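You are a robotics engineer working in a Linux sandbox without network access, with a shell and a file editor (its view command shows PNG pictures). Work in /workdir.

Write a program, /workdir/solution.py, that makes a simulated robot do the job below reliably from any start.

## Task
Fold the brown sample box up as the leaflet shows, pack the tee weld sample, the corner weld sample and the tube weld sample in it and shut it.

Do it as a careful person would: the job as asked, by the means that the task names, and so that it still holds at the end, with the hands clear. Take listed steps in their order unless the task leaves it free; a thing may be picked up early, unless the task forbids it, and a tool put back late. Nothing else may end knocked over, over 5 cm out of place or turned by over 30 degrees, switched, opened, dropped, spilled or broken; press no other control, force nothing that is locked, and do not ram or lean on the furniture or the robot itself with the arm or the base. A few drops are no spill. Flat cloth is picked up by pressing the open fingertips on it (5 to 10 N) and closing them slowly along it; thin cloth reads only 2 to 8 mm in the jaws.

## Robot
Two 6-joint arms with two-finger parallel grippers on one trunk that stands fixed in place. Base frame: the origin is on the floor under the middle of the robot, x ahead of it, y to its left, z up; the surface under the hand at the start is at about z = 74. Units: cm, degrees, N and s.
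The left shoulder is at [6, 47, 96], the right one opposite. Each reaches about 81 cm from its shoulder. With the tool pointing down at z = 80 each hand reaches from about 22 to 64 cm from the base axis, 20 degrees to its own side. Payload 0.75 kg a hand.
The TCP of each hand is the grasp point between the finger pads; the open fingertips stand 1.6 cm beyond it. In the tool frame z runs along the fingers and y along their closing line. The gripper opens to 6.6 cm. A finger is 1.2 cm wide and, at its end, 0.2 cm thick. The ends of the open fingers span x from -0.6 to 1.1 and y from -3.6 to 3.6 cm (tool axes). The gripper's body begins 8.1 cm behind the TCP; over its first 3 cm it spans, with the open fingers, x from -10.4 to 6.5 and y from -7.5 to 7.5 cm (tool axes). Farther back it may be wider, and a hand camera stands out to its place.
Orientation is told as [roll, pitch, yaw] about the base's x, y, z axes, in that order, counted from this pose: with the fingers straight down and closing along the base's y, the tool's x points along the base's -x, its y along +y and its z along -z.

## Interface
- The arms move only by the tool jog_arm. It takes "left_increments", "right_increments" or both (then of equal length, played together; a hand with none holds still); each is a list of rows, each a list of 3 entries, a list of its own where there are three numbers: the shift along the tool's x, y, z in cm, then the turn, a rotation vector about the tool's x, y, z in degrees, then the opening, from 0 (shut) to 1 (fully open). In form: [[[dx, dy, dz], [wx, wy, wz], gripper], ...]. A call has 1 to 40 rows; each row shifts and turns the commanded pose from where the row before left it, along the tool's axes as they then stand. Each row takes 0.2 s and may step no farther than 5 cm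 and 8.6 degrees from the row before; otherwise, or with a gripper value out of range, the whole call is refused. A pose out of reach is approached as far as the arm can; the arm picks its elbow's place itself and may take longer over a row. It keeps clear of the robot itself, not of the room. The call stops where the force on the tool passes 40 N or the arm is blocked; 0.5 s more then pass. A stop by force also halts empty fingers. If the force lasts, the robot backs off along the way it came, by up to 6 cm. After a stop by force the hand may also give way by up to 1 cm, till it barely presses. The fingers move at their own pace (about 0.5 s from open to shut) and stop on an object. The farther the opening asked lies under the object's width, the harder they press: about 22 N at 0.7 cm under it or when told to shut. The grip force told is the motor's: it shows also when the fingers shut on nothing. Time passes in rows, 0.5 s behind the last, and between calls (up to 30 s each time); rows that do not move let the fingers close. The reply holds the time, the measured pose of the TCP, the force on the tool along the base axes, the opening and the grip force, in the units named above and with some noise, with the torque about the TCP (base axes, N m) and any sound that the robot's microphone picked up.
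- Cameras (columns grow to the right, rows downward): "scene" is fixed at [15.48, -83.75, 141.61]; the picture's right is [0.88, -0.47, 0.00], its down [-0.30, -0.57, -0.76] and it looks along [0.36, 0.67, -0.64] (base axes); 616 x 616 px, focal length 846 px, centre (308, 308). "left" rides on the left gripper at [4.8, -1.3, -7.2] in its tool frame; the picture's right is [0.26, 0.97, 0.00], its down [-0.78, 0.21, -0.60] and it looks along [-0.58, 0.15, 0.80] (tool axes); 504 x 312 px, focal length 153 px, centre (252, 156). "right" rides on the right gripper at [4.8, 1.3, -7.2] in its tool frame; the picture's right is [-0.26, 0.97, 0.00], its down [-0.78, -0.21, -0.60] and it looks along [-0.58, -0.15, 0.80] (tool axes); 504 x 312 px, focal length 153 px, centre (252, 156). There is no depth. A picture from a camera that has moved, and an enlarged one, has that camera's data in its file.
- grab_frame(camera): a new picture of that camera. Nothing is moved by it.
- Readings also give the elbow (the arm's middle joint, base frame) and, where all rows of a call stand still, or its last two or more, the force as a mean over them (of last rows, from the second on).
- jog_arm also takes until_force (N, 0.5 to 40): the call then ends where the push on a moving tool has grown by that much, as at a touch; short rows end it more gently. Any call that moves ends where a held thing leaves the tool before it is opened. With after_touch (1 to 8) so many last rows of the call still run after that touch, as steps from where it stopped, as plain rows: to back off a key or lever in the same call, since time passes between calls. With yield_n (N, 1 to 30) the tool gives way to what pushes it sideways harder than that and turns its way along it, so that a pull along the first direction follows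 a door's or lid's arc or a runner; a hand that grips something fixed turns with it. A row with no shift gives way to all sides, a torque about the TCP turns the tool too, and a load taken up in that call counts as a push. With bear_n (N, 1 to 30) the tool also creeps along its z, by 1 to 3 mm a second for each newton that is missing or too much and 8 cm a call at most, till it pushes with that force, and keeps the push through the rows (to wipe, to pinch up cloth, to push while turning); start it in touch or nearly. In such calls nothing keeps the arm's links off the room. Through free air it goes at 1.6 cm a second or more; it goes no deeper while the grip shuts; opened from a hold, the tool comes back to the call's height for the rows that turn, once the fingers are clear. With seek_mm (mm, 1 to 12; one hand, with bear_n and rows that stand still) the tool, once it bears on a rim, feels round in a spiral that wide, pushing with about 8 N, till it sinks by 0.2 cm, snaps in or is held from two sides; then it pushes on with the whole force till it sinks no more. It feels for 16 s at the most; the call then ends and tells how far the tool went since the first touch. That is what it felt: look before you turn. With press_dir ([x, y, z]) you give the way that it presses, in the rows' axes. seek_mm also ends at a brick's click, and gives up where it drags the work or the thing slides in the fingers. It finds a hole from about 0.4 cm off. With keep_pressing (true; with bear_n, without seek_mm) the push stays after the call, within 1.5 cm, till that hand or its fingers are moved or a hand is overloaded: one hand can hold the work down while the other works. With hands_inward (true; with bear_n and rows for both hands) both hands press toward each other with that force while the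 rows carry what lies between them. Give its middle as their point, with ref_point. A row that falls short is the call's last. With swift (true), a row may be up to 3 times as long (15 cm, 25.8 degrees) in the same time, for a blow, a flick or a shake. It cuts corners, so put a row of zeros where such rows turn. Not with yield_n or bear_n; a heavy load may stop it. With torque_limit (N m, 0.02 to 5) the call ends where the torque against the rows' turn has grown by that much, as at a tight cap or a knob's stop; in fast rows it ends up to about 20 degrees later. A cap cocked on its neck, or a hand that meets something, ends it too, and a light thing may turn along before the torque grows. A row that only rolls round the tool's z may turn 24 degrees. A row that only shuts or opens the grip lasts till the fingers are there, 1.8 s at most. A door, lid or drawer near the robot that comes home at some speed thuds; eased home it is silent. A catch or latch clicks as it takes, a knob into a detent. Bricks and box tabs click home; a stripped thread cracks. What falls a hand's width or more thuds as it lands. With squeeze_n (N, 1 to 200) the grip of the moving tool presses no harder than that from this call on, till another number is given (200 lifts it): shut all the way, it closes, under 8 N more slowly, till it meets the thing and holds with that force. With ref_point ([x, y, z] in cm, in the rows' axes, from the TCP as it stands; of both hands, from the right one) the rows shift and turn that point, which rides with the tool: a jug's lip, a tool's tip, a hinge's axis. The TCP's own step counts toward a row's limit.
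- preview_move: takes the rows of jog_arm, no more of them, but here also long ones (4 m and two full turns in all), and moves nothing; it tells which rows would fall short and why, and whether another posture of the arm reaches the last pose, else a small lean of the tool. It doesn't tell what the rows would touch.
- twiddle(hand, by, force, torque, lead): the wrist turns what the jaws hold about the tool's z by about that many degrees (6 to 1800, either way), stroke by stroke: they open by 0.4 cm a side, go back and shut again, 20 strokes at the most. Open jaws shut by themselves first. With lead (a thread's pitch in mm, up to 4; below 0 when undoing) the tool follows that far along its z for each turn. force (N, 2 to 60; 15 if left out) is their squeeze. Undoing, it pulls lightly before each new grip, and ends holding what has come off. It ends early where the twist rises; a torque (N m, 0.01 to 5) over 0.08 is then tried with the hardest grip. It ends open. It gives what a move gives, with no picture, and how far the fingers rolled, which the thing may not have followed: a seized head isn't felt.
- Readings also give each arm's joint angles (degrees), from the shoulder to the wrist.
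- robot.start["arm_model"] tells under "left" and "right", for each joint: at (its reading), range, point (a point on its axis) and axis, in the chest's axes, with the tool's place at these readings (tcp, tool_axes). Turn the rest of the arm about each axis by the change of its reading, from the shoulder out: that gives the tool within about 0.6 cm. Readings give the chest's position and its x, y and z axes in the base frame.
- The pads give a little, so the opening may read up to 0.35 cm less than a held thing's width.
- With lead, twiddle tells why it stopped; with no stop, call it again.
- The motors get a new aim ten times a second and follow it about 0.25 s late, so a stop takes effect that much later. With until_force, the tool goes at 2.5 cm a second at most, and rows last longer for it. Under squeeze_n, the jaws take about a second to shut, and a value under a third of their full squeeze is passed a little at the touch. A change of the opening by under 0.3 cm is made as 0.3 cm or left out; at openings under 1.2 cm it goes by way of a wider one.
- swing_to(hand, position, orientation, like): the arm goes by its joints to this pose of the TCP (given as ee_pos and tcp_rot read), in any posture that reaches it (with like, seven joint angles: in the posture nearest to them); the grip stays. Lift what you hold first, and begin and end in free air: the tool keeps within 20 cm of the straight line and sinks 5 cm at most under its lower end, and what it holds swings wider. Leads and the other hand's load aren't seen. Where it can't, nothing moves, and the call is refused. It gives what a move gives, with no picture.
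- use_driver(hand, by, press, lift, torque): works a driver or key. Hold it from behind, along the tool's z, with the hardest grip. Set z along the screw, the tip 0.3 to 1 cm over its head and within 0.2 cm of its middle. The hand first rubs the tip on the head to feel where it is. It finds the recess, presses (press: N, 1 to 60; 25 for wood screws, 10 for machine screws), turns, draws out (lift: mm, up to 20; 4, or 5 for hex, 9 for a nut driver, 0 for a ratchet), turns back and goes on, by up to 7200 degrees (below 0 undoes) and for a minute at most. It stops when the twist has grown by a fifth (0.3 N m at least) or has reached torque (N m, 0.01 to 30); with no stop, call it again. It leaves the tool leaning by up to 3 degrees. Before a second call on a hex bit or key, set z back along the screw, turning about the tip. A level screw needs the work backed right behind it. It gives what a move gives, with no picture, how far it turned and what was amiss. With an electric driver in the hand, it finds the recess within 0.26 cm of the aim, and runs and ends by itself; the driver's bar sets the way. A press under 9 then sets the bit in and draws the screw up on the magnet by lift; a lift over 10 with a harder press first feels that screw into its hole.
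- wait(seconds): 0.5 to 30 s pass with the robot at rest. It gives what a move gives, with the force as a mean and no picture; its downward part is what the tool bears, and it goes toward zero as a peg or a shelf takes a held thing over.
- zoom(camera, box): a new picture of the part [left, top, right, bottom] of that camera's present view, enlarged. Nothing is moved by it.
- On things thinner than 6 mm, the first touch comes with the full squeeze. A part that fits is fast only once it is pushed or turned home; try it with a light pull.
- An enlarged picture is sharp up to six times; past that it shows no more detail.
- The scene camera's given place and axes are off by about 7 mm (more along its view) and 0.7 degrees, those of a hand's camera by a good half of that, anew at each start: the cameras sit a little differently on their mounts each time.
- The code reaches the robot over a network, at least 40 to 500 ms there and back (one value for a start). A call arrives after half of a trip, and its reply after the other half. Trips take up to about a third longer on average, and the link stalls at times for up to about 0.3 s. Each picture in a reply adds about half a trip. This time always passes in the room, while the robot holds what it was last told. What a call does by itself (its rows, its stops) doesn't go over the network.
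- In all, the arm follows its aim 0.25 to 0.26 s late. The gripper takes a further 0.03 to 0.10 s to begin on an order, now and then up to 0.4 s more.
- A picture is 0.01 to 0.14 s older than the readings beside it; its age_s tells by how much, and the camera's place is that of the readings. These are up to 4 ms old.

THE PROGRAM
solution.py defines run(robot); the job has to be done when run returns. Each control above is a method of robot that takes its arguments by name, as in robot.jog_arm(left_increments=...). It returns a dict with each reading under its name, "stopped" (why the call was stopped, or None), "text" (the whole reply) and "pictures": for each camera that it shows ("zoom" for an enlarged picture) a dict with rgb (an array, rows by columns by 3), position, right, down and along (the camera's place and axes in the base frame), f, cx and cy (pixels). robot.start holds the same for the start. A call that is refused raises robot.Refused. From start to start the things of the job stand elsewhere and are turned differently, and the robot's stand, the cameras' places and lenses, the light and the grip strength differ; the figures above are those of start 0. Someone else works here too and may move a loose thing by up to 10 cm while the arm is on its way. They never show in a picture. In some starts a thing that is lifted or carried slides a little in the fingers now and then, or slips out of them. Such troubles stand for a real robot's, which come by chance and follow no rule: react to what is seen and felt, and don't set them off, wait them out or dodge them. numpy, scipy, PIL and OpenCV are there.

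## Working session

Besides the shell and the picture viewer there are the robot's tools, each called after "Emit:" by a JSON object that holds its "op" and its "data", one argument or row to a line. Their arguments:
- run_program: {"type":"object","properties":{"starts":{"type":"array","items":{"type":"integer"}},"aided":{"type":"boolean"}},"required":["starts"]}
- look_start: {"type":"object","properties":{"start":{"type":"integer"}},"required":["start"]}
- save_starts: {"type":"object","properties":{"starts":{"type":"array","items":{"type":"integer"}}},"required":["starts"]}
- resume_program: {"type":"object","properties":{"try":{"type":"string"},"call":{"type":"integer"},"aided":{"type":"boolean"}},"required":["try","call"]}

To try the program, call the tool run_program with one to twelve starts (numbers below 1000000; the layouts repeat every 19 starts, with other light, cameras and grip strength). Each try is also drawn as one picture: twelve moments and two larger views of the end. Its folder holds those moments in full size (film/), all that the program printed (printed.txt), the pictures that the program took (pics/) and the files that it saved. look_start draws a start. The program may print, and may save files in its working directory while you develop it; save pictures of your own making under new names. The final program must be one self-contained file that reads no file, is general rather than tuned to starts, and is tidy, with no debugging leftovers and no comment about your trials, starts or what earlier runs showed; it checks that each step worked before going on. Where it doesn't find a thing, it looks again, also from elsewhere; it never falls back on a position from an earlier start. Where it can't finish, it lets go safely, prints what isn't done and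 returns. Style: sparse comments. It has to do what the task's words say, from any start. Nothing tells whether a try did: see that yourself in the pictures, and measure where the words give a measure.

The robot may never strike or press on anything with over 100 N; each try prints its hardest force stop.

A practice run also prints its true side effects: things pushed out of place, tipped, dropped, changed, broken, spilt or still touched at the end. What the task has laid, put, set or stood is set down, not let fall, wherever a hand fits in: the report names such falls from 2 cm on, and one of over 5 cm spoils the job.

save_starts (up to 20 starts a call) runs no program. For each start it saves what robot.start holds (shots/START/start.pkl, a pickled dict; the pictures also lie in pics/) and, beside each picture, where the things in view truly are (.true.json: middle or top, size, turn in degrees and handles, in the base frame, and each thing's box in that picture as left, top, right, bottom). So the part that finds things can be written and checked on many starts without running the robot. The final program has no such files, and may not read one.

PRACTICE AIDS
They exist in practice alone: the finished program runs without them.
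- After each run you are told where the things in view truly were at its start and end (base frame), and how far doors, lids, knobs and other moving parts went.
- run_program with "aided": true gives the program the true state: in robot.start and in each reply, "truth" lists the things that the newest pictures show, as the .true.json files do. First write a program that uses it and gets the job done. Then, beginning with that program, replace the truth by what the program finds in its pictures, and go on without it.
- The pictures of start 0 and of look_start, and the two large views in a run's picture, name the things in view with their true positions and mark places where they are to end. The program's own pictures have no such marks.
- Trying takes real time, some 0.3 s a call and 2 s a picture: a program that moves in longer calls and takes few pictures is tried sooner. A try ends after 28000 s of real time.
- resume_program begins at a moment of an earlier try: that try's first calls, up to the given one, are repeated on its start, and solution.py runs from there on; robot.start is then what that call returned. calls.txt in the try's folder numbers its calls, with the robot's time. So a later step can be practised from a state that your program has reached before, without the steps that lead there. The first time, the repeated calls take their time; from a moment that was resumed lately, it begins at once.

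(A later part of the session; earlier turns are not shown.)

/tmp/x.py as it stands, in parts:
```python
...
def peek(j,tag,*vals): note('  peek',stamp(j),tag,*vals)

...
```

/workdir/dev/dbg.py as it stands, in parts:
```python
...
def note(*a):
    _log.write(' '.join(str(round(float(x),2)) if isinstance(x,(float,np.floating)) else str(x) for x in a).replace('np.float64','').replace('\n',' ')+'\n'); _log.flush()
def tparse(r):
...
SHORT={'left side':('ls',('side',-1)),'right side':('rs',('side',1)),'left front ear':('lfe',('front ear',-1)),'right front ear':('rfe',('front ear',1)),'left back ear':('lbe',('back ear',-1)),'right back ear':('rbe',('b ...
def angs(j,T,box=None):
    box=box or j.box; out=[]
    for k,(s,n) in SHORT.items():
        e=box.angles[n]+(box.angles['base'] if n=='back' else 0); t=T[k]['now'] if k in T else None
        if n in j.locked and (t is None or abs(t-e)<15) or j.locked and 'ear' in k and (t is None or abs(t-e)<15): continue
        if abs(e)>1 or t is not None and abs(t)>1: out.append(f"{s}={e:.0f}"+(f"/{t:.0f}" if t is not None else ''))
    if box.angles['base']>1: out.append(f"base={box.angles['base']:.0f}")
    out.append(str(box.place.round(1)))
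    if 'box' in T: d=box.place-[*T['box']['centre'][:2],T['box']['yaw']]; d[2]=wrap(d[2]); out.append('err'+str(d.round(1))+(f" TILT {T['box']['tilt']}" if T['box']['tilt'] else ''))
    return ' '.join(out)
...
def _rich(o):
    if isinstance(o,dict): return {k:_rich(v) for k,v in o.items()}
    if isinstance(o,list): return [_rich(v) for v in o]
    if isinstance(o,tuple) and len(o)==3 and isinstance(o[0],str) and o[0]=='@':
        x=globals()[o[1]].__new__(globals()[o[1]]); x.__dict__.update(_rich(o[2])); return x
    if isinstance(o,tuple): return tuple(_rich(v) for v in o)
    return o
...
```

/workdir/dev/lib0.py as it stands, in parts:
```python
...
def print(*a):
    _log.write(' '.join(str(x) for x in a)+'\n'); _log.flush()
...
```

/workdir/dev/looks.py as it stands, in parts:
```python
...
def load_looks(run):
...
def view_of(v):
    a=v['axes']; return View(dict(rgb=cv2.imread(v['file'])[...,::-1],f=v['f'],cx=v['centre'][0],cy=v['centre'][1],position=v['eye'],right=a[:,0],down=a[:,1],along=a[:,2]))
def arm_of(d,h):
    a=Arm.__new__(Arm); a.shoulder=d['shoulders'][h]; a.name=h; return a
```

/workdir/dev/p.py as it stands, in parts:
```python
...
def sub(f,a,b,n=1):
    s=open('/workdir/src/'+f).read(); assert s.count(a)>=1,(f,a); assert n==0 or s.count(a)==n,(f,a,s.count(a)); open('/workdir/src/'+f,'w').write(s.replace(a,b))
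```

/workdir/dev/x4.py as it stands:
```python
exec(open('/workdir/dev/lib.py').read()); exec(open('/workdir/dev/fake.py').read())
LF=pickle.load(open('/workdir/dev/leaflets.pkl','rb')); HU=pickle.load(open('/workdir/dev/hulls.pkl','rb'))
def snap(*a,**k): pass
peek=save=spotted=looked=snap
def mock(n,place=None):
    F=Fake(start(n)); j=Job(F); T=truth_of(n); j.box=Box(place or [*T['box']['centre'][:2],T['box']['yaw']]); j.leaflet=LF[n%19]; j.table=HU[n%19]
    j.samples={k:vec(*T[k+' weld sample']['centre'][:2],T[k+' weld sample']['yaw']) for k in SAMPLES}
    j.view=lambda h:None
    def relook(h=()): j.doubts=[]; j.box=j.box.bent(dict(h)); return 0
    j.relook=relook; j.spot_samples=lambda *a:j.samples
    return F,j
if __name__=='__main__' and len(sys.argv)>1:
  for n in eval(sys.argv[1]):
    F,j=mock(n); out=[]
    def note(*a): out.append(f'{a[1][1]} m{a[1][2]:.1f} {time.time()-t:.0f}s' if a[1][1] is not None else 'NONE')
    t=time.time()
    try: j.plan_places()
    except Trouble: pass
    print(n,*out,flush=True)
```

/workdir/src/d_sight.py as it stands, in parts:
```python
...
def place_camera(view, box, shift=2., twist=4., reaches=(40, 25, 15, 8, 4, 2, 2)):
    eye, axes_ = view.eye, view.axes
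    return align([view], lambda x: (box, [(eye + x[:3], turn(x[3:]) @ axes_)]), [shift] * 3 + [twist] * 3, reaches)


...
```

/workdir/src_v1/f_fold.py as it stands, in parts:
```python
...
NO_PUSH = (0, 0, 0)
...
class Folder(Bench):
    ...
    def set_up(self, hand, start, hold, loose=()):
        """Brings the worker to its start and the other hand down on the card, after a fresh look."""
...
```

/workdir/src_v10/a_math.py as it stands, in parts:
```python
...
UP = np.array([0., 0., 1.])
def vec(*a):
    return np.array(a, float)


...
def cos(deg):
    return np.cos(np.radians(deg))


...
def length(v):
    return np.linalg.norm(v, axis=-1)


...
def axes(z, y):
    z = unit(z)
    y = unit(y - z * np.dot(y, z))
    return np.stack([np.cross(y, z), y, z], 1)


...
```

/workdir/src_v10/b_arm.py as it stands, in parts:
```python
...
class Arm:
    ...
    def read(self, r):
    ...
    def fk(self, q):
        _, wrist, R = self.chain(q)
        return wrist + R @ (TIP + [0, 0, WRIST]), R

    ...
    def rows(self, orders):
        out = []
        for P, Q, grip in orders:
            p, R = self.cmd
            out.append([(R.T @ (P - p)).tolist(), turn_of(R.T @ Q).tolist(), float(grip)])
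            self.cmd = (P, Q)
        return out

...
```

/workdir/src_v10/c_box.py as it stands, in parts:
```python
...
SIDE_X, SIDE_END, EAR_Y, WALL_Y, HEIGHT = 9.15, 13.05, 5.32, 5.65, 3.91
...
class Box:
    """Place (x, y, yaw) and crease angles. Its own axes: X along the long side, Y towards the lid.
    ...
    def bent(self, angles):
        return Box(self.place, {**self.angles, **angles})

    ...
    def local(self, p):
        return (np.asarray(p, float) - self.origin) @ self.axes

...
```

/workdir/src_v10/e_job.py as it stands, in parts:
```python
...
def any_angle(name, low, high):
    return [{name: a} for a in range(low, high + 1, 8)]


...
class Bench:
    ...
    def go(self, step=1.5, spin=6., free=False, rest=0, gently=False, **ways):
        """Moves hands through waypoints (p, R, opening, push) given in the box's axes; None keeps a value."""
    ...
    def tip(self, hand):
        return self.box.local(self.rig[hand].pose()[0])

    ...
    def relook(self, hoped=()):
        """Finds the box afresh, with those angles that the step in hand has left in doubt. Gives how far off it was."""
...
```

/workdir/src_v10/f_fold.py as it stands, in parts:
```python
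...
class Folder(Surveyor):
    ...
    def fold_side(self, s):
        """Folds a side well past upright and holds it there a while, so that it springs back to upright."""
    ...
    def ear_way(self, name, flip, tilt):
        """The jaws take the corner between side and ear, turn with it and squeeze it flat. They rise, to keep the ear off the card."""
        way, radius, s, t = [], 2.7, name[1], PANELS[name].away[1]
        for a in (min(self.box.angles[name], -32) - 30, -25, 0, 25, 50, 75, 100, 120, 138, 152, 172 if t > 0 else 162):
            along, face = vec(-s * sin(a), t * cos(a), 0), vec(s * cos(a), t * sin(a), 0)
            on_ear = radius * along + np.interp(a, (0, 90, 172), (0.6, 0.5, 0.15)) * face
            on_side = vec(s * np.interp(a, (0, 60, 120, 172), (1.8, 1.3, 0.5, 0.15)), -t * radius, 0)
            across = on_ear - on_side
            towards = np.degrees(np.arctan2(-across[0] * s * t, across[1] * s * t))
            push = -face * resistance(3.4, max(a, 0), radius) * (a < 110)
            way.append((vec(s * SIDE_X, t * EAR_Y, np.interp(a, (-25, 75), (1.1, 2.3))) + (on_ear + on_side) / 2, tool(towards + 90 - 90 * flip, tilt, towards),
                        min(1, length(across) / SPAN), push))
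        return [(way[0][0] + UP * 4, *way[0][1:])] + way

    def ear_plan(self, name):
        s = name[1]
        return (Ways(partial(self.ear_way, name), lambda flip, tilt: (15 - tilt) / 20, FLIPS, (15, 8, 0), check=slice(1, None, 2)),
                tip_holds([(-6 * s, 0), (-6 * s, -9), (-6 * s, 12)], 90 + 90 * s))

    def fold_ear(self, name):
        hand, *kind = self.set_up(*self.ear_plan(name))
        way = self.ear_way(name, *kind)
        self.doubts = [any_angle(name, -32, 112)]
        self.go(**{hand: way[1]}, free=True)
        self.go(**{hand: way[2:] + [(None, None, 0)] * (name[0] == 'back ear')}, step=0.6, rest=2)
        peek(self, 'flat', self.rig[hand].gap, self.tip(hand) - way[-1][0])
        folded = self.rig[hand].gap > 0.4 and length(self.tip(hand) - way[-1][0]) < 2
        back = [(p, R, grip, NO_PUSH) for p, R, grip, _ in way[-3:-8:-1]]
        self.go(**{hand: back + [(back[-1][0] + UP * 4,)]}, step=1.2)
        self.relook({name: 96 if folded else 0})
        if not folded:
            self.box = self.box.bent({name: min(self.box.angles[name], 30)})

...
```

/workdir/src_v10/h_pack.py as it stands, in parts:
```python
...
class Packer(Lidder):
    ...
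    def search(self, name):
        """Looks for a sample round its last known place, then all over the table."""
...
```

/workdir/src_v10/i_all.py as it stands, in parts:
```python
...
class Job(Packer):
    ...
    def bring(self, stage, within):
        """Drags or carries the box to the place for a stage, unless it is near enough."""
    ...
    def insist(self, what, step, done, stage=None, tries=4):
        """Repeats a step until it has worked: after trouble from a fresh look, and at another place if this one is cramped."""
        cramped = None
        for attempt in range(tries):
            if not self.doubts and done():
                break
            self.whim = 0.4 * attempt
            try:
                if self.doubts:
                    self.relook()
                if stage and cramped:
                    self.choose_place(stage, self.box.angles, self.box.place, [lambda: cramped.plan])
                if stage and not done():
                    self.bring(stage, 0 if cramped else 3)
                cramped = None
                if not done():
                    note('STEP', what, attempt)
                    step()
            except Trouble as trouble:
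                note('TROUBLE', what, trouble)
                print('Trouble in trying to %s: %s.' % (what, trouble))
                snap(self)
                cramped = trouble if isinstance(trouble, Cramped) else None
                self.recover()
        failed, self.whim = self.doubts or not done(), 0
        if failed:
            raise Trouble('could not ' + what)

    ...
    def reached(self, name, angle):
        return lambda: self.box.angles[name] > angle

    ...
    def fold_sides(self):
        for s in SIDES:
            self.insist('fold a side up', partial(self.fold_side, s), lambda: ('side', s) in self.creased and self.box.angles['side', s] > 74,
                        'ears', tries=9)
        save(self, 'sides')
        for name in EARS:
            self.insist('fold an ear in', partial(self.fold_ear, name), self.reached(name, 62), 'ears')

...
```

```bash
cd /workdir; cp -r src src_v11; cat > /tmp/p1.py <<'E'
exec(open('/workdir/dev/p.py').read())
sub('f_fold.py',"""        return [(way[0][0] + UP * 4, *way[0][1:])] + way

    def ear_plan""","""        entry = way[0][0] + vec(s * HEIGHT * max(cos(self.box.angles['side', s]), 0), 0, 0)
        back = [(p, R, grip, NO_PUSH) for p, R, grip, _ in way[-3:-8:-1]]
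        return [(entry + UP * z, *way[0][1:]) for z in (4, 0)] + way[1:] + back + [(back[-1][0] + UP * 4, *back[-1][1:])]

    def ear_plan""")
sub('f_fold.py',"(15, 8, 0), check=slice(1, None, 2)),","(15, 8, 0), check=[1, 3, 5, 7, 9, 11, -1]),")
sub('f_fold.py',"""        hand, *kind = self.set_up(*self.ear_plan(name))
        way = self.ear_way(name, *kind)
        self.doubts = [any_angle(name, -32, 112)]
        self.go(**{hand: way[1]}, free=True)
        self.go(**{hand: way[2:] + [(None, None, 0)] * (name[0] == 'back ear')}, step=0.6, rest=2)
        peek(self, 'flat', self.rig[hand].gap, self.tip(hand) - way[-1][0])
        folded = self.rig[hand].gap > 0.4 and length(self.tip(hand) - way[-1][0]) < 2
        back = [(p, R, grip, NO_PUSH) for p, R, grip, _ in way[-3:-8:-1]]
        self.go(**{hand: back + [(back[-1][0] + UP * 4,)]}, step=1.2)
        self.relook({name: 96 if folded else 0})
        if not folded:
""","""        if self.box.angles['side', name[1]] < 64:
            return self.fold_side(name[1])
        hand, *kind = self.set_up(*self.ear_plan(name))
        way = self.ear_way(name, *kind)
        self.doubts = [any_angle(name, -32, 112), any_angle(('side', name[1]), 32, 104)]
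        self.go(**{hand: way[1]}, free=True)
        self.go(**{hand: way[2:12] + [(None, None, 0)] * (name[0] == 'back ear')}, step=0.6, rest=2)
        peek(self, 'flat', self.rig[hand].gap, self.tip(hand) - way[11][0])
        folded = self.rig[hand].gap > 0.4 and length(self.tip(hand) - way[11][0]) < 2
        self.box = self.box.bent({name: 96 if folded else 0})
        self.go(**{hand: way[12:]}, step=1.2)
        self.relook()
        if not folded:
""")
sub('i_all.py',"""self.reached(name, 62), 'ears')""","""self.reached(name, 62), 'ears', tries=6)""")
sub('i_all.py',"""        cramped = None
        for attempt""","""        cramped, within = None, 3
        for attempt""")
sub('i_all.py',"""                    self.bring(stage, 0 if cramped else 3)
                cramped = None
""","""                    self.bring(stage, 0 if cramped else within)
                cramped, within = None, 3
""")
sub('i_all.py',"""                cramped = trouble if isinstance(trouble, Cramped) else None
""","""                cramped, within = trouble if isinstance(trouble, Cramped) else None, 1.5
""")
E
python3 /tmp/p1.py; grep -n "def likeliest" -A22 src/d_sight.py; grep -n "def place_box" -A40 src/d_sight.py
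```

```text
168:def likeliest(views, boxes):
169-    """The box that covers the card best; the first one unless another is clearly better."""
170-    weights = [min(length(boxes[0].spots() - view.eye).min() / 18, 1)**2 for view in views]
171-    scores = np.array([[view.agreement(frames) for view in views] for frames in map(Box.frames, boxes)]) @ weights
172-    changes = [sum(abs(a - boxes[0].angles[k]) for k, a in box.angles.items()) for box in boxes]
173-    return boxes[np.argmax(scores - 2 * np.array(changes))]
174-
175-
176-def search_box(views, box):
177-    for step, count, twist in ((3, 4, 15), (1, 2, 5)):
178-        shifts = step * np.arange(-count, count + 1)
179-        box = likeliest(views, [Box(box.place + d, box.angles) for d in product(shifts, shifts, twist * np.arange(-2, 3))])
180-    return box
181-
182-
183-GRID = np.stack(np.meshgrid(np.arange(0, 110, 0.5), np.arange(-75, 75, 0.5), [TABLE], indexing='ij'), -1)[:, :, 0]
184-
185-
186-def from_above(view, image, height=0.):
187-    return sample(image.astype(np.float32), view.project(GRID + UP * height))
188-
189-
190-def table_sides(views):
157:def place_box(views, box, loose=(), shift=1., reaches=(16, 8, 4, 2, 2)):
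158-    """The box as the views show it; loose tells how many degrees each uncertain crease may be off."""
159-    loose, poses = dict(loose), [(view.eye, view.axes) for view in views]
160-
161-    def model(x):
162-        return Box(box.place + x[:3], {**box.angles, **{k: box.angles[k] + d for k, d in zip(loose, x[3:])}}), poses
163-
164-    x, _, matched, missed = align(views, model, [shift, shift, 4 * shift, *loose.values()], reaches)
165-    return model(x)[0], matched, missed
166-
167-
168-def likeliest(views, boxes):
169-    """The box that covers the card best; the first one unless another is clearly better."""
170-    weights = [min(length(boxes[0].spots() - view.eye).min() / 18, 1)**2 for view in views]
171-    scores = np.array([[view.agreement(frames) for view in views] for frames in map(Box.frames, boxes)]) @ weights
172-    changes = [sum(abs(a - boxes[0].angles[k]) for k, a in box.angles.items()) for box in boxes]
173-    return boxes[np.argmax(scores - 2 * np.array(changes))]
174-
175-
176-def search_box(views, box):
177-    for step, count, twist in ((3, 4, 15), (1, 2, 5)):
178-        shifts = step * np.arange(-count, count + 1)
179-        box = likeliest(views, [Box(box.place + d, box.angles) for d in product(shifts, shifts, twist * np.arange(-2, 3))])
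180-    return box
181-
182-
183-GRID = np.stack(np.meshgrid(np.arange(0, 110, 0.5), np.arange(-75, 75, 0.5), [TABLE], indexing='ij'), -1)[:, :, 0]
184-
185-
186-def from_above(view, image, height=0.):
187-    return sample(image.astype(np.float32), view.project(GRID + UP * height))
188-
189-
190-def table_sides(views):
191-    """Unit normals and distances of the lines that bound the table, as far as it has been seen."""
192-    votes = []
193-    for view in views:
194-        tints = view.rgb / (view.rgb.sum(-1, keepdims=True) + 1)
195-        usual = np.median(np.r_[tints[view.table], [[0.2, 0.4, 0.4]]], 0)
196-        alike = view.table & (length(tints - usual) < 0.45 * length(usual - 1 / 3))
197-        unlike = ~view.table & ~view.card & (view.rgb.sum(-1) > 200)
```

```bash
cd /workdir; cat > /tmp/p2.py <<'E'
exec(open('/workdir/dev/p.py').read())
sub('f_fold.py',"""        if self.box.angles['side', name[1]] < 64:
            return self.fold_side(name[1])
        hand, *kind = self.set_up(*self.ear_plan(name))
        way = self.ear_way(name, *kind)
        self.doubts = [any_angle(name, -32, 112), any_angle(('side', name[1]), 32, 104)]
        self.go(**{hand: way[1]}, free=True)
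        self.go(**{hand: way[2:12] + [(None, None, 0)] * (name[0] == 'back ear')}, step=0.6, rest=2)
        peek(self, 'flat', self.rig[hand].gap, self.tip(hand) - way[11][0])
        folded = self.rig[hand].gap > 0.4 and length(self.tip(hand) - way[11][0]) < 2
        self.box = self.box.bent({name: 96 if folded else 0})
        self.go(**{hand: way[12:]}, step=1.2)
""","""        first = name[0] == 'back ear'
        if first and self.box.angles['side', name[1]] < 64:
            return self.fold_side(name[1])
        hand, *kind = self.set_up(*self.ear_plan(name))
        way = self.ear_way(name, *kind)
        way, back, self.doubts = way[:-6], way[-6:], [any_angle(name, -32, 112)]
        self.go(**{hand: way[1]}, free=True)
        self.go(**{hand: way[2:] + [(None, None, 0)] * first}, step=0.6, rest=2)
        peek(self, 'flat', self.rig[hand].gap, self.tip(hand) - way[-1][0])
        folded = self.rig[hand].gap > 0.4 and length(self.tip(hand) - way[-1][0]) < 2
        self.box = self.box.bent({name: 96 if folded else 0})
        self.go(**{hand: back}, step=1.2)
""")
E
python3 /tmp/p2.py; cat > /tmp/t.py <<'E'
import sys
sys.argv=sys.argv[:1]
exec(open('/workdir/dev/x4.py').read()); exec(open('/workdir/dev/looks.py').read())
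for d in load_looks('117_start2013'):
    if 205<d['n']<275:
        T=d['truth']; print(d['n']+3,d['by'],{k:(np.round(T[k]['centre'][2],2) if 'centre' in T[k] else None,T[k].get('now')) for k in ('box','front wall','inner wall','back wall','lid','lid flap') if k in T})
print(T['box'])
E
python3 /tmp/t.py | sed 's/np.float64//g'; time python3 dev/x4.py "range(19)" 2>&1 | tail -20
```

```text
213 fold_ear {'box': ((74.1), None), 'front wall': ((74.1), -0.2), 'inner wall': ((74.1), -0.0), 'back wall': ((74.2), 0.1)}
218 set_up {'box': ((74.1), None), 'front wall': ((74.1), -0.2), 'inner wall': ((74.1), -0.0), 'back wall': ((74.2), 0.0), 'lid': ((74.2), 0.0), 'lid flap': ((74.2), 0.3)}
226 fold_ear {'box': ((74.2), None), 'front wall': ((74.1), -0.6), 'back wall': ((74.1), -0.1), 'lid': ((74.1), 0.2), 'lid flap': ((74.2), 0.4)}
232 recover {'box': ((74.2), None), 'front wall': ((74.1), -0.6), 'inner wall': ((74.1), -0.0), 'lid flap': ((74.2), 0.4)}
236 set_up {'box': ((74.2), None), 'front wall': ((74.1), -0.6), 'back wall': ((74.2), -0.1), 'lid': ((74.1), 0.1), 'lid flap': ((74.2), 0.4)}
244 fold_ear {'box': ((74.2), None), 'front wall': ((74.1), -0.6), 'back wall': ((74.1), -0.1), 'lid': ((74.1), 0.2), 'lid flap': ((74.2), 0.7)}
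249 drag {'box': ((74.2), None), 'front wall': ((74.1), -0.6), 'back wall': ((74.2), -0.1), 'lid': ((74.1), 0.1), 'lid flap': ((74.2), 0.6)}
259 drag {'box': ((74.1), None), 'front wall': ((74.1), -0.5), 'back wall': ((74.1), 0.0), 'lid': ((74.2), 0.0), 'lid flap': ((74.2), 0.6)}
263 set_up {'box': ((74.1), None), 'front wall': ((74.1), -0.5), 'inner wall': ((74.1), -0.0), 'back wall': ((74.1), 0.0), 'lid': ((74.2), 0.0), 'lid flap': ((74.2), 0.6)}
271 fold_ear {'box': ((74.2), None), 'front wall': ((74.1), -0.5), 'back wall': ((74.1), -0.2), 'lid': ((74.1), 0.2), 'lid flap': ((74.2), 0.6)}
275 set_up {'box': ((74.2), None), 'front wall': ((74.1), -0.5), 'back wall': ((74.1), -0.2), 'lid': ((74.1), 0.2), 'lid flap': ((74.2), 0.6)}
{'name': 'brown sample box', 'centre': [39.5, -5.9, 74.2], 'size': [18.3, 11.3, 0.3], 'yaw': -43.0, 'tilt': 0, 'foot_top_z': [74.0, 74.3]}
Traceback (most recent call last):
  File "/workdir/dev/x4.py", line 17, in <module>
    try: j.plan_places()
         ~~~~~~~~~~~~~^^
  File "/workdir/src/i_all.py", line 41, in plan_places
    self.choose_place('ears', {**WALLS, **dict.fromkeys(EARS, -30)}, liked(37.5, -5, -42),
    ~~~~~~~~~~~~~~~~~^^^^^^^^^^^^^^^^^^^^^^^^^^^^^^^^^^^^^^^^^^^^^^^^^^^^^^^^^^^^^^^^^^^^^
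  File "/workdir/src/i_all.py", line 29, in choose_place
    note('place', stage, best)
    ~~~~^^^^^^^^^^^^^^^^^^^^^^
  File "/workdir/dev/x4.py", line 15, in note
    def note(*a): out.append(f'{a[1][1]} m{a[1][2]:.1f} {time.time()-t:.0f}s' if a[1][1] is not None else 'NONE')
                                          ^^^^^^^^^^^^^
ValueError: Unknown format code 'f' for object of type 'str'
real	0m7.312s
user	0m7.361s
sys	0m0.147s
```

```bash
cd /workdir; cat dev/looks.py; grep -n "def place_camera" -B32 -A12 src/d_sight.py; grep -n "def calibrate" -A40 src/d_sight.py; grep -n "def pose" -A10 src/d_sight.py
```

```text
import hashlib
src=open('/workdir/dev/dbg.py').read(); exec(src[src.index('def _rich'):src.index('class Enough')])
def load_looks(run):
    out=[]
    with open(f'/workdir/runs/{run}/looks.pkl','rb') as f:
        while True:
            try: out.append(pickle.load(f))
            except EOFError: break
    cache=f'/workdir/runs/{run}/md5.json'
    if not os.path.exists(cache):
        json.dump({hashlib.md5(np.ascontiguousarray(cv2.imread(p)[...,::-1]).tobytes()).hexdigest():p for p in glob.glob(f'/workdir/runs/{run}/pics/*.png') if 'zoom' not in p},open(cache,'w'))
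    M=json.load(open(cache))
    for d in out:
        for v in d['views']: v['file']=M.get(v['md5'])
    return out
def view_of(v):
    a=v['axes']; return View(dict(rgb=cv2.imread(v['file'])[...,::-1],f=v['f'],cx=v['centre'][0],cy=v['centre'][1],position=v['eye'],right=a[:,0],down=a[:,1],along=a[:,2]))
def arm_of(d,h):
    a=Arm.__new__(Arm); a.shoulder=d['shoulders'][h]; a.name=h; return a
120-            view.eye, view.axes = pose
121-            index, flat, uv, n, _ = view.outline(frames)
122-            off, found = view.edges(uv, n, reach)
123-            pairs.append((index[found], flat[found], (uv + n * off[:, None])[found], n[found]))
124-        scale = max(0.5, reach / 5)
125-
126-        def misses(x):
127-            box, poses = model(x)
128-            R, t = map(np.array, zip(*box.frames().values()))
129-            return np.concatenate([((view.project(np.einsum('nij,nj->ni', R[index], flat) + t[index], pose) - uv) * n).sum(1)
130-                                   for view, pose, (index, flat, uv, n) in zip(views, poses, pairs)])
131-
132-        for _ in range(3):
133-            miss = misses(x)
134-            weight = 1 / (scale**2 + miss**2) / 4
135-            J = np.array([misses(x + 1e-3 * e) - miss for e in np.eye(len(x))]).T * 1e3
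136-            cover = np.linalg.inv(J.T * weight @ J + np.diag(spread**-2))
137-            x = x - cover @ (J.T * weight @ miss + x / spread**2)
138-    box, poses = model(x)
139-    frames, matched, missed = box.frames(), 0, 0
140-    for view, pose in zip(views, poses):
141-        view.eye, view.axes = pose
142-        _, _, uv, n, scale = view.outline(frames)
143-        off, found = view.edges(uv, n, 2)
144-        matched += (found & (np.abs(off) < 1.2)).sum()
145-        for side in (1, -1):
146-            beside = uv + side * n * np.maximum(3, 0.35 * scale)[:, None]
147-            bare = np.isinf(card_depth(frames, view.eye, view.rays(beside)))
148-            missed += (sample(view.kind, beside, 0) == 2 * bare - 1).sum()
149-    return x, cover, matched, missed
150-
151-
152:def place_camera(view, box, shift=2., twist=4., reaches=(40, 25, 15, 8, 4, 2, 2)):
153-    eye, axes_ = view.eye, view.axes
154-    return align([view], lambda x: (box, [(eye + x[:3], turn(x[3:]) @ axes_)]), [shift] * 3 + [twist] * 3, reaches)
155-
156-
157-def place_box(views, box, loose=(), shift=1., reaches=(16, 8, 4, 2, 2)):
158-    """The box as the views show it; loose tells how many degrees each uncertain crease may be off."""
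159-    loose, poses = dict(loose), [(view.eye, view.axes) for view in views]
160-
161-    def model(x):
162-        return Box(box.place + x[:3], {**box.angles, **{k: box.angles[k] + d for k, d in zip(loose, x[3:])}}), poses
163-
164-    x, _, matched, missed = align(views, model, [shift, shift, 4 * shift, *loose.values()], reaches)
327:def calibrate(arms, sightings, boxes):
328-    """Joint offsets, camera mounts and the blank's places from (view, covariance, index of the place) sightings."""
329-    fingers = {h: finger_edges([v for v, _, _ in sightings if v.arm is arms[h] and v.gap > 6.4]) for h in HANDS}
330-    first = {h: next(v for v, _, _ in sightings if v.arm is arms[h]) for h in HANDS}
331-    noise = np.diag([0.08] * 3 + [0.2] * 3)**2
332-    whiten = [np.linalg.cholesky(np.linalg.inv(cover + noise)).T for _, cover, _ in sightings]
333-    spread = np.tile([2.5] * 6 + [0.5] * 3 + [0.4] * 3, 2)
334-
335-    def misses(x):
336-        own = dict(zip(HANDS, x[:24].reshape(2, 2, 6)))
337-        out = [x[:24] / spread]
338-        for (view, _, k), W in zip(sightings, whiten):
339-            box, (offset, mount) = Box(boxes[k].place + x[24 + 3 * k:27 + 3 * k]), own[view.arm.name]
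340-            eye, axes_ = view.pose(mount, offset)
341-            out.append(W @ np.r_[boxes[k].world(box.local(eye)) - view.eye, turn_of(boxes[k].axes @ box.axes.T @ axes_ @ view.axes.T)])
342-        for h, (points, uv, n) in fingers.items():
343-            view, mount = first[h], own[h][1]
344-            out.append(((view.project(points, (view.given[0] + mount[:3], turn(mount[3:]) @ view.given[1])) - uv) * n).sum(-1).ravel() / 2)
345-        return np.concatenate(out)
346-
347-    fit = least_squares(misses, np.zeros(24 + 3 * len(boxes)), loss='soft_l1', f_scale=1.5)
348-    for h, (offset, mount) in zip(HANDS, fit.x[:24].reshape(2, 2, 6)):
349-        arms[h].offset, arms[h].mount = offset, mount
350-    note('calibrated', fit.cost, 'of', len(fit.fun), fit.x)
351-    return [Box(box.place + d) for box, d in zip(boxes, fit.x[24:].reshape(-1, 3))]
352-
353-
47:    def pose(self, mount, offset=None):
48-        eye, axes_ = self.given[0] + mount[:3], turn(mount[3:]) @ self.given[1]
49-        if self.arm:
50-            p, R = self.arm.fk(self.q + offset)
51-            eye, axes_ = p + R @ eye, R @ axes_
52-        return eye, axes_
53-
54-    def project(self, points, pose=None):
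55-        eye, axes_ = pose or (self.eye, self.axes)
56-        d = (points - eye) @ axes_
57-        return self.centre + self.f * d[..., :2] / np.maximum(d[..., 2:], 0.01)
```

```bash
cd /workdir; cat > dev/x51.py <<'E'
import sys
args=sys.argv[1:]; sys.argv=sys.argv[:1]
exec(open('/workdir/dev/x4.py').read()); exec(open('/workdir/dev/looks.py').read())
src=open('/workdir/dev/dbg.py').read(); exec(src[src.index('SHORT='):src.index('def angs')])
for run in args[2:]:
  known={}
  for d in load_looks(run):
    T=d['truth']; known.update({n:T[k]['now'] for k,(s,n) in SHORT.items() if k in T})
    if not int(args[0])<d['n']<int(args[1]) or 'box' not in T: continue
    true=Box([*T['box']['centre'][:2],T['box']['yaw']],known); found=_rich(d['found']); out=[]
    for v in d['views']:
        V=view_of(v); e0,a0=V.eye,V.axes
        x,cov,m,mi=place_camera(V,true,1.0,3.)
        if v['cam']=='scene': out.append(f'scene {m}/{mi} {x.round(1)}'); continue
        arm=arm_of(d,v['cam']); q=d['arms'][v['cam']][0]; p,R=arm.fk(q)
        tip=V.eye+V.axes@a0.T@(p-e0)
        out.append(f"{v['cam']} {m}/{mi} q{q.round(0)} tip err {(true.local(tip)-found.local(p)).round(1)} abs {(tip-p).round(1)} rot {x[3:].round(1)}")
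    print(d['n']+3,d['by'],*out,sep='\n    ')
E
python3 dev/x51.py 195 250 117_start2013; grep calibrated runs/117_start2013/log.txt
```

```text
201
    drag
    left 110/0 q[-37.  35.  84. -15.  45. 152.] tip err [0.1 0.  0. ] abs [0.4 0.6 0. ] rot [ 0.1 -0.2  0.6]
    right 72/11 q[ 50.  37.  80.   9.  45. -77.] tip err [ 0.  -0.3  0.2] abs [0.1 0.5 0.2] rot [-0.6 -0.3 -0. ]
    scene 216/31 [ 0.7  1.1  0.2 -0.2  0.1  0.3]
205
    set_up
    left 75/7 q[-57.  32.  95.   9.  39. -30.] tip err [0.4 0.1 0.1] abs [0.6 0.4 0.1] rot [ 0.  -0.2  0.5]
    right 65/2 q[46. 38. 83. -1. 47.  4.] tip err [0.3 0.1 0.2] abs [0.5 0.5 0.2] rot [-0.3  0.1  0.8]
    scene 178/17 [ 0.8  1.1  0.1 -0.2  0.2  0.4]
213
    fold_ear
    left 68/8 q[-51.  36.  86. -10.  45.  35.] tip err [0.3 0.  0.4] abs [0.6 0.5 0.4] rot [-0.4  0.6  0.1]
    right 38/2 q[45. 43. 84. -2. 42.  5.] tip err [ 0.3 -0.1  0.3] abs [0.4 0.4 0.3] rot [-0.3 -0.   0. ]
    scene 193/22 [ 0.8  0.9  0.1 -0.3  0.4 -0.1]
218
    set_up
    left 72/2 q[-65.  39.  82.   1.  52.  -2.] tip err [ 0.7 -0.3 -0.1] abs [ 0.7  0.1 -0.1] rot [ 0.2 -0.4  0.4]
    right 91/1 q[45. 53. 58. -2. 44.  5.] tip err [ 0.1 -0.   0.2] abs [0.4 0.3 0.2] rot [-0.3 -0.2 -0.2]
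    scene 170/35 [ 0.9  0.7  0.1 -0.2  0.4 -0. ]
226
    fold_ear
    left 61/2 q[-67.  46.  67.   7.  62. -55.] tip err [-0.3  0.9 -0.1] abs [ 0.9  0.2 -0.1] rot [ 0.4 -0.3  0.2]
    right 46/2 q[45. 58. 58. -2. 40.  4.] tip err [ 0.2 -0.   0.3] abs [0.5 0.4 0.3] rot [-0.4 -0.5 -0.1]
    scene 148/7 [ 0.5  0.7 -0.1 -0.1  0.3 -0.1]
232
    recover
    left 50/2 q[-35. -13. 125.  -0.  68.  65.] tip err [ 0.  -0.6 -0.2] abs [-0.1  0.2 -0.2] rot [ 0.3 -0.7  0.2]
    right 111/1 q[ 34. -13. 125.  -0.  68. -65.] tip err [-0.5  0.5  0.2] abs [0.1 1.4 0.2] rot [-0.7 -0.1  0. ]
    scene 220/12 [ 0.7  0.9  0.  -0.2  0.3 -0. ]
236
    set_up
    left 70/6 q[-66.  42.  76.   1.  55.  -7.] tip err [ 0.7 -0.4  0.1] abs [0.6 0.1 0.1] rot [ 0.  -0.   0.6]
    right 71/6 q[44. 51. 61.  1. 42. 43.] tip err [0.1 0.2 0.1] abs [0.6 0.4 0.1] rot [-0.6  0.2 -0.2]
    scene 165/39 [ 0.7  0.9  0.3 -0.3  0.3  0. ]
244
    fold_ear
    left 68/0 q[-68.  51.  58.   7.  67. -59.] tip err [ 0.8  0.1 -0. ] abs [ 1.   0.3 -0. ] rot [ 0.2 -0.2  0.2]
    right 38/1 q[44. 57. 60.  1. 38. 41.] tip err [ 0.2 -0.6  0.4] abs [0.1 0.  0.4] rot [ 0.  -0.3  0.3]
    scene 163/35 [ 0.5  0.8  0.4 -0.3  0.1 -0.1]
249
    drag
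    left 87/2 q[-40.  38.  84. -15.  42. 149.] tip err [0.1 0.1 0.1] abs [0.6 0.5 0.1] rot [ 0.1  0.1 -0.2]
    right 60/0 q[  47.   35.   88.   13.   39. -142.] tip err [ 0.2 -0.2  0.1] abs [0.4 0.3 0.1] rot [-0.2 -0.2 -0.2]
    scene 193/14 [ 0.3  0.7  0.2 -0.3  0.1 -0.3]
calibrated 30.03 of 168 [-0.67  0.01  0.03  0.1   1.09 -0.22 -0.06  0.03 -0.09 -0.1  -0.   -0.21  2.11  0.39  0.02 -6.36  0.66  2.74 -0.36 -0.43  0.55 -0.04  0.12  0.08 -0.58 -0.37 -0.68]
calibrated 23.34 of 204 [-0.54  0.14 -0.06  0.03  1.14 -0.18 -0.04  0.04 -0.1  -0.1  -0.02 -0.17  2.07  0.45 -0.18 -6.41  0.84  2.58 -0.38 -0.46  0.59 -0.13  0.2   0.04  0.06  0.04  0.1   0.21 -0.07  0.36]
```

```bash
cd /workdir; du -sh runs; for r in $(ls runs | awk -F_ '$1>=105'); do echo $r $(ls runs/$r | grep -c looks.pkl) $(grep -c 'err\[' runs/$r/log.txt 2>/dev/null); done | awk '{split($1,a,"_"); n[a[1]]++; l[a[1]]+=$2; e[a[1]]+=($3>0)} END{for(k in n) print k,n[k],l[k],e[k]}' | sort; 
cat > dev/x52.py <<'E'
import glob,re,numpy as np
E=[]
for f in sorted(glob.glob('/workdir/runs/1[01]*/log.txt')):
    t=open(f).read(); i=t.find('CHECKPOINT prepare')
    m=re.search(r'err\[([^\]]*)\]',t[i:]) if i>0 else None
    if m: E.append([float(x) for x in m.group(1).split()]+[int(x) for x in re.findall(r'survey (\d+) ',t)[-2:]])
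E=np.array([e for e in E if len(e)==5]); print(len(E),E.mean(0).round(2),E.std(0).round(2),np.abs(E[:,:3]).max(0)); print(np.bincount(E[:,3].astype(int)),np.bincount(E[:,4].astype(int)))
E
python3 dev/x52.py
```

```text
15G	runs
105 1 0 1
106 1 1 1
107 1 1 1
108 1 1 1
109 12 12 12
110 12 12 12
111 12 12 12
112 12 0 0
113 12 0 0
114 6 6 6
115 12 0 0
116 12 0 0
117 7 7 7
61 [ 0.24  0.19 -0.35  7.87  7.7 ] [1.18 1.87 1.15 0.59 0.58] [ 5.9 10.2  5.6]
[ 0  0  0  0  1  0  1  2 57] [ 0  0  0  0  0  0  4 10 47]
```

```bash
cd /workdir; df -h /workdir | tail -1; cat > dev/x53.py <<'E'
import sys
args=sys.argv[1:]; sys.argv=sys.argv[:1]
exec(open('/workdir/dev/x4.py').read()); exec(open('/workdir/dev/looks.py').read())
src=open('/workdir/dev/dbg.py').read(); exec(src[src.index('SHORT='):src.index('def angs')])
for run in args:
  run=os.path.basename(run); known={}; rows=[]
  for d in load_looks(run):
    T=d['truth']; known.update({n:T[k]['now'] for k,(s,n) in SHORT.items() if k in T})
    if d['by']!='set_up' or 'box' not in T or known.get('front',0)>10: continue
    true=Box([*T['box']['centre'][:2],T['box']['yaw']],known); found=_rich(d['found']); out=[]
    for v in d['views'][:2]:
        V=view_of(v); e0,a0=V.eye,V.axes
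        x,cov,m,mi=place_camera(V,true,0.6,1.,(16,8,4,2,2))
        arm=arm_of(d,v['cam']); q=d['arms'][v['cam']][0]; p,R=arm.fk(q)
        tip=V.eye+V.axes@a0.T@(p-e0)
        out.append(np.r_[true.local(tip)-found.local(p),tip-p])
    rows.append(out)
  r=np.array(rows); print(run,'L rel',length(r[:,0,:2]).round(1),'R rel',length(r[:,1,:2]).round(1),'abs L',r[:,0,3:].mean(0).round(1),'R',r[:,1,3:].mean(0).round(1),flush=True)
E
(python3 dev/x53.py runs/111_* > /tmp/a.txt &  python3 dev/x53.py runs/117_* runs/110_start21[29] runs/109_start21[278] > /tmp/b.txt; wait); cat /tmp/a.txt /tmp/b.txt
```

```text
/dev/vda        252G   17G   65G  21% /
111_start221 L rel [0.1 0.1 0.2 0.4 0.1 0.3 0.1] R rel [0.1 0.4 0.2 0.3 0.1 0.1 0.1] abs L [ 0.1 -0.4  0.1] R [ 0.  -0.1  0.1]
111_start222 L rel [0.  0.2 0.2 0.1 0.3 0.3 0.1] R rel [0.  0.3 0.2 0.1 0.1 0.2 0.1] abs L [-0.4 -0.1 -0.1] R [-0.3  0.   0. ]
111_start230 L rel [0.  0.2 0.1 0.2 0.1 0.2 0. ] R rel [0.1 0.  0.2 0.2 0.1 0.5 0.1] abs L [-0.3  0.2  0.1] R [-0.1  0.2  0. ]
111_start231 L rel [0.2 0.3 0.2 0.1 0.3 0.1 0.2 0.2] R rel [0.2 0.  0.3 0.1 0.2 0.1 0.1 0.2] abs L [ 0.  -0.6 -0.1] R [-0.3 -0.7 -0. ]
111_start232 L rel [0.2 0.1 0.2 0.1 0.  0.1 0.4] R rel [0.1 0.1 0.2 0.1 0.  0.2 0.1] abs L [-0.1 -0.1 -0. ] R [-0.4 -0.2  0.1]
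111_start233 L rel [0.2 0.3 0.2 0.2 0.4 0.3 0.1 0.2 0.3] R rel [0.1 0.1 0.1 0.4 0.1 0.2 0.2 0.3 0.1] abs L [-0.1  0.2  0. ] R [-0.1  0.1  0.1]
111_start234 L rel [0.2 0.3 0.1 0.2 0.2 0.1 0.2] R rel [0.2 0.2 0.  0.2 0.1 0.1 0.1] abs L [0.  0.1 0. ] R [-0.2  0.   0.1]
111_start235 L rel [0.1 0.1 0.1 0.2 0.1 0.  0.1] R rel [0.1 0.1 0.3 0.1 0.1 0.1 0.1] abs L [-0.8  0.1 -0. ] R [-0.8  0.2  0. ]
111_start236 L rel [0.3 0.3 0.3 0.1 0.3 0.  0.2 0.2] R rel [0.1 0.  0.2 0.1 0.  0.1 0.1 0.3] abs L [0.3 0.3 0.1] R [0.2 0.4 0.1]
111_start237 L rel [0.2 0.2 0.2 0.3 0.4 0.3 0.1 0.2] R rel [0.1 0.5 0.1 0.1 0.  0.2 0.2 0.1] abs L [ 0.4 -0.2  0.1] R [ 0.2 -0.1  0.1]
111_start238 L rel [0.1 0.1 0.  0.1 0.1 0.  0.1 0.2] R rel [0.1 0.1 0.2 0.1 0.2 0.  0.1 0.3] abs L [-0.3 -0.3 -0.1] R [-0.4 -0.4  0.1]
111_start239 L rel [0.  0.2 0.1 0.1 0.2 0.1 0.2 0.3] R rel [0.1 0.1 0.4 0.4 0.1 0.1 0.1 0.1] abs L [-0.1 -0.1 -0. ] R [-0.2 -0.1  0. ]
117_start2004 L rel [0.2 0.3 0.2 0.1 0.2 0.1 0.2 0.2] R rel [0.1 0.1 0.1 0.1 0.2 0.2 0.1 0.1] abs L [ 0.5 -0.2  0.2] R [ 0.3 -0.2  0.1]
117_start2010 L rel [0.2 0.3 0.  0.1 0.2 0.2 0.3 0.2 0.2 0.2] R rel [0.1 0.1 0.3 0.1 0.1 0.1 0.  0.1 0.1 0.1] abs L [-0.5  0.2  0.2] R [-0.4  0.4  0.1]
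117_start2012 L rel [0.1 0.1 0.1 0.5 0.1 0.1] R rel [0.  0.3 0.2 0.2 0.2 0.1] abs L [-0.1  0.6  0. ] R [0.2 0.8 0.2]
117_start2013 L rel [0.4 0.5 0.4 0.4 0.4 0.7 0.7 0.7 0.9] R rel [0.2 0.1 0.3 0.4 0.4 0.1 0.2 0.1 0.2] abs L [0.6 0.2 0. ] R [0.4 0.3 0.2]
117_start2014 L rel [0.3 0.1 0.2 0.2 0.1 0.3] R rel [0.2 0.3 0.1 0.  0.1 0.3] abs L [-0.6  0.6  0.1] R [-0.6  0.6  0. ]
117_start2023 L rel [0.2 0.1 0.1 0.3 0.2 0.3 0.3] R rel [0.1 0.3 0.3 0.  0.1 0.  0.2] abs L [ 0.5 -0.1  0.1] R [ 0.3 -0.   0.1]
117_start2031 L rel [0.4 0.1 0.  0.2 0.  0.2] R rel [0.3 0.1 0.4 0.4 0.2 0.4] abs L [ 0.   0.5 -0. ] R [0.3 0.7 0.3]
110_start212 L rel [0.2 0.2 0.1 0.2 0.2 0.2 0.1 0.1 0.1] R rel [0.1 0.1 0.4 0.1 0.  0.1 0.1 0.2 0.2] abs L [ 0.  -0.8 -0. ] R [-0.3 -1.  -0. ]
110_start219 L rel [0.1 0.2 0.2 0.2 0.2 0.2 0.  0.  0.2] R rel [0.1 0.2 0.2 0.3 0.2 0.3 0.3 0.1 0.3] abs L [-0.1 -0.3 -0.1] R [-0.4 -0.5  0.1]
109_start212 L rel [0.1 0.5 0.7 0.2 0.1 0.3 0.  0.1 0.2 0.  0.1] R rel [0.1 0.1 0.1 0.5 0.1 0.  0.1 0.1 0.2 0.1 0.1] abs L [ 0.1 -0.8  0. ] R [-0.3 -1.  -0. ]
109_start217 L rel [0.3 0.3 0.3 0.1 0.1 0.2 0.2 0.3 0.3] R rel [0.2 0.2 0.1 0.1 0.1 0.1 0.1 0.  0.2] abs L [0.2 0.4 0. ] R [0.2 0.4 0.1]
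109_start218 L rel [0.1 0.1 0.2 0.1 0.5 0.2 0.1 0.1] R rel [0.2 0.2 0.1 0.  0.2 0.2 0.2 0.1] abs L [ 0.5 -0.2  0.2] R [ 0.3 -0.1  0. ]
```

```bash
cd /workdir; ls runs/117_start2013/pics | grep png | awk -F_ '$1<128' | tr '\n' ' '; python3 - <<'E'
import cv2,glob,numpy as np
fs=[f for f in sorted(glob.glob('/workdir/runs/117_start2013/pics/*.png')) if 'scene' not in f and (2<int(f.split('/')[-1][:3])<22 or 105<int(f.split('/')[-1][:3])<126)]
ims=[cv2.resize(cv2.imread(f),(378,234)) for f in fs]
for i,f in zip(ims,fs): cv2.putText(i,f.split('/')[-1],(3,14),0,0.5,(0,255,255))
ims+=[ims[0]*0]*(-len(ims)%4)
cv2.imwrite('/tmp/m.png',np.vstack([np.hstack(ims[i:i+4]) for i in range(0,len(ims),4)]))
E
grep -h "^survey" runs/117*/log.txt | tr '\n' ';'; sed -n 1,112p src/d_sight.py
```

```text
000_left.png 000_right.png 000_scene.png 001_scene.png 003_left.png 006_left.png 008_left.png 011_left.png 013_right.png 016_right.png 018_right.png 020_right.png 023_scene.png 024_left.png 025_right.png 028_left.png 030_left.png 042_left.png 044_right.png 047_right.png 059_right.png 061_left.png 062_right.png 063_scene.png 073_left.png 074_right.png 075_scene.png 078_left.png 079_right.png 080_scene.png 088_left.png 089_right.png 090_scene.png 092_left.png 093_right.png 094_scene.png 102_left.png 103_right.png 104_scene.png 105_scene.png 107_left.png 109_left.png 112_left.png 114_left.png 116_right.png 119_right.png 121_right.png 123_right.png 126_scene.png 127_left.png survey 8 0.0;survey 8 0.0;survey 8 0.0;survey 7 0.0;survey 8 0.0;survey 8 0.0;survey 8 0.0;survey 6 0.0;survey 8 0.0;survey 8 0.0;survey 8 0.0;survey 8 0.0;survey 8 0.0;survey 8 0.0;# ---------------------------------------------------------------- pictures

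FINGER_EDGES = [[(0.96, 3.27, 1.61), (1.52, 4.31, -1.)], [(0.96, 3.27, 1.61), (-0.06, 3.27, 1.61)],
                [(-0.06, 3.27, 1.61), (-0.96, 3.51, -1.)]]
TINTS = {'grey': (0.01, -0.03), 'table': (-0.42, 0.03), 'card': (0.17, -0.3)}  # logs of red and of blue over green


def balanced(rgb):
    """A picture without its colour cast, which is the shift that best accounts for all the known tints at once."""
    some = rgb[::3, ::3].reshape(-1, 3)
    some = some[some.sum(1) > 150] + 1.
    tints, casts = np.log(some[:, ::2] / some[:, 1:2]), np.linspace(-0.5, 0.5, 51)
    counts = np.array([cv2.GaussianBlur(np.histogram2d(*(tints - tint).T, 51, [(-0.51, 0.51)] * 2)[0], (0, 0), 2) for tint in TINTS.values()])
    scores = np.log(counts + 2e-5 * len(tints) + 1e-3).sum(0) - (casts[:, None]**2 + casts**2) / 0.08
    red, blue = casts[list(np.unravel_index(scores.argmax(), scores.shape))]
    return (rgb * np.exp([-red, 0, -blue])).astype(np.float32)


def sample(image, uv, order=1):
    return map_coordinates(image, [uv[..., 1] - 0.5, uv[..., 0] - 0.5], order=order)


class View:
    """A picture, sorted into card and table, with the pose that its camera is believed to have."""

    def __init__(self, picture, arm=None):
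        self.f, self.centre, self.arm = picture['f'], vec(picture['cx'], picture['cy']), arm
        self.eye = vec(*picture['position'])
        self.axes = np.stack([picture['right'], picture['down'], picture['along']], 1)
        self.given = (self.eye, self.axes)
        if arm:
            p, R = arm.told
            self.q, self.gap = arm.q, arm.gap
            self.given = ((self.eye - p) @ R - TIP, R.T @ self.axes)
        self.rgb = balanced(picture['rgb'])
        r, g, b = cv2.split(cv2.GaussianBlur(self.rgb, (0, 0), 0.7))
        total = r + g + b + 1
        self.card = (r - b > 0.1 * total) & (r > g) & (g > b) & (r > 45)
        self.table = (g - r > 0.06 * total) & (b - r > 0.05 * total) & (total > 90)
        self.brown = self.card & (r - b > 0.15 * total)
        self.paper = (r >= b - 0.02 * total) & (r - b < 0.12 * total) & (total > 270)
        tints = (((g + b) / 2 - r) / total, self.table), ((r - b) / total, self.card)
        self.ground = np.max([tint / np.median(np.r_[tint[mask], [0.2] * 200]) * 2.5 - 0.9 for tint, mask in tints], 0).clip(0, 1).astype(np.float32)
        self.kind = self.card.astype(np.float32) - self.table
        self.tone = self.rgb[..., 0] - 0.3 * self.rgb[..., 2]

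    def pose(self, mount, offset=None):
        eye, axes_ = self.given[0] + mount[:3], turn(mount[3:]) @ self.given[1]
        if self.arm:
            p, R = self.arm.fk(self.q + offset)
            eye, axes_ = p + R @ eye, R @ axes_
        return eye, axes_

    def project(self, points, pose=None):
        eye, axes_ = pose or (self.eye, self.axes)
        d = (points - eye) @ axes_
        return self.centre + self.f * d[..., :2] / np.maximum(d[..., 2:], 0.01)

    def rays(self, uv):
        return np.c_[(uv - self.centre) / self.f, np.ones(len(uv))] @ self.axes.T

    def shows(self, uv, margin=0):
        return ((uv > margin) & (uv < vec(*self.card.shape[::-1]) - margin)).all(-1)

    def agreement(self, frames):
        """How many more pixels show card than table where the panels would be."""
        mask = np.zeros(self.kind.shape, np.uint8)
        for name, (R, t) in frames.items():
            points = PANELS[name].corners @ R.T + t
            if ((points - self.eye) @ self.axes[:, 2]).min() < 1:
                points = np.r_[points, PANELS[name].rim @ R.T + t]
                points = points[(points - self.eye) @ self.axes[:, 2] > 1]
            if len(points):
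                cv2.fillConvexPoly(mask, cv2.convexHull(self.project(points).astype(np.int32)), 1)
        return self.kind[mask > 0].sum()

    def outline(self, frames):
        """Rim points that should stand out against the table: panel index, flat point, pixel, outward normal and pixels per cm."""
        index, flat, here, beside, out, seen = [], [], [], [], [], []
        for i, (name, (R, t)) in enumerate(frames.items()):
            rim, normals = PANELS[name].rim, PANELS[name].rim_normals
            along = np.cross(UP, normals)
            away = np.cross(along, rim - (self.eye - t) @ R)
            away *= np.sign((away * normals).sum(1))[:, None]
            points = rim + np.outer(np.sign(away[:, 2]), UP * HALF_CARD)
            index += [i] * len(rim)
            flat.append(points)
            seen.append(points @ R.T + t - self.eye)
            for store, p in ((here, points), (beside, points + 0.01 * along), (out, points + 1e-3 * away)):
                store.append(self.project(p @ R.T + t))
        index, flat, uv = np.array(index), np.concatenate(flat), np.concatenate(here)
        n = (np.concatenate(beside) - uv)[:, ::-1] * [1, -1]
        n *= (np.sign((n * (np.concatenate(out) - uv)).sum(1)) / (np.linalg.norm(n, axis=1) + 1e-9))[:, None]
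        seen = np.concatenate(seen)
        keep = self.shows(uv, 4) & (seen[:, 2] < -0.15 * length(seen))
        for step in (0.5, 3.5):
            keep[keep] = np.isinf(card_depth(frames, self.eye, self.rays(uv[keep] + step * n[keep])))
        return index[keep], flat[keep], uv[keep], n[keep], self.f / (seen[keep] @ self.axes[:, 2])

    def edges(self, uv, n, reach):
        """The nearest step from card to table along each normal: how far off, and whether there is one."""
        s = np.arange(-reach - 3, reach + 3.1, 0.5)
        line = uv[:, None] + n[:, None] * s[:, None]
        kind, tone = sample(self.kind, line, 0), sample(self.tone, line)
        drop = np.maximum(tone[:, 5:-7] - tone[:, 7:-5], 0) * (kind[:, 1:-11] > 0) * (kind[:, 11:-1] < 0)
        s = s[6:-6]
        nearest = s[np.where(drop > 4, np.abs(s), np.inf).argmin(1)]
        drop = drop * (np.abs(s - nearest[:, None]) < 3.1)
        weight = np.maximum(drop - 0.6 * drop.max(1, initial=0)[:, None], 0)
        return weight @ s / (weight.sum(1) + 1e-9), drop.max(1, initial=0) > 4
```

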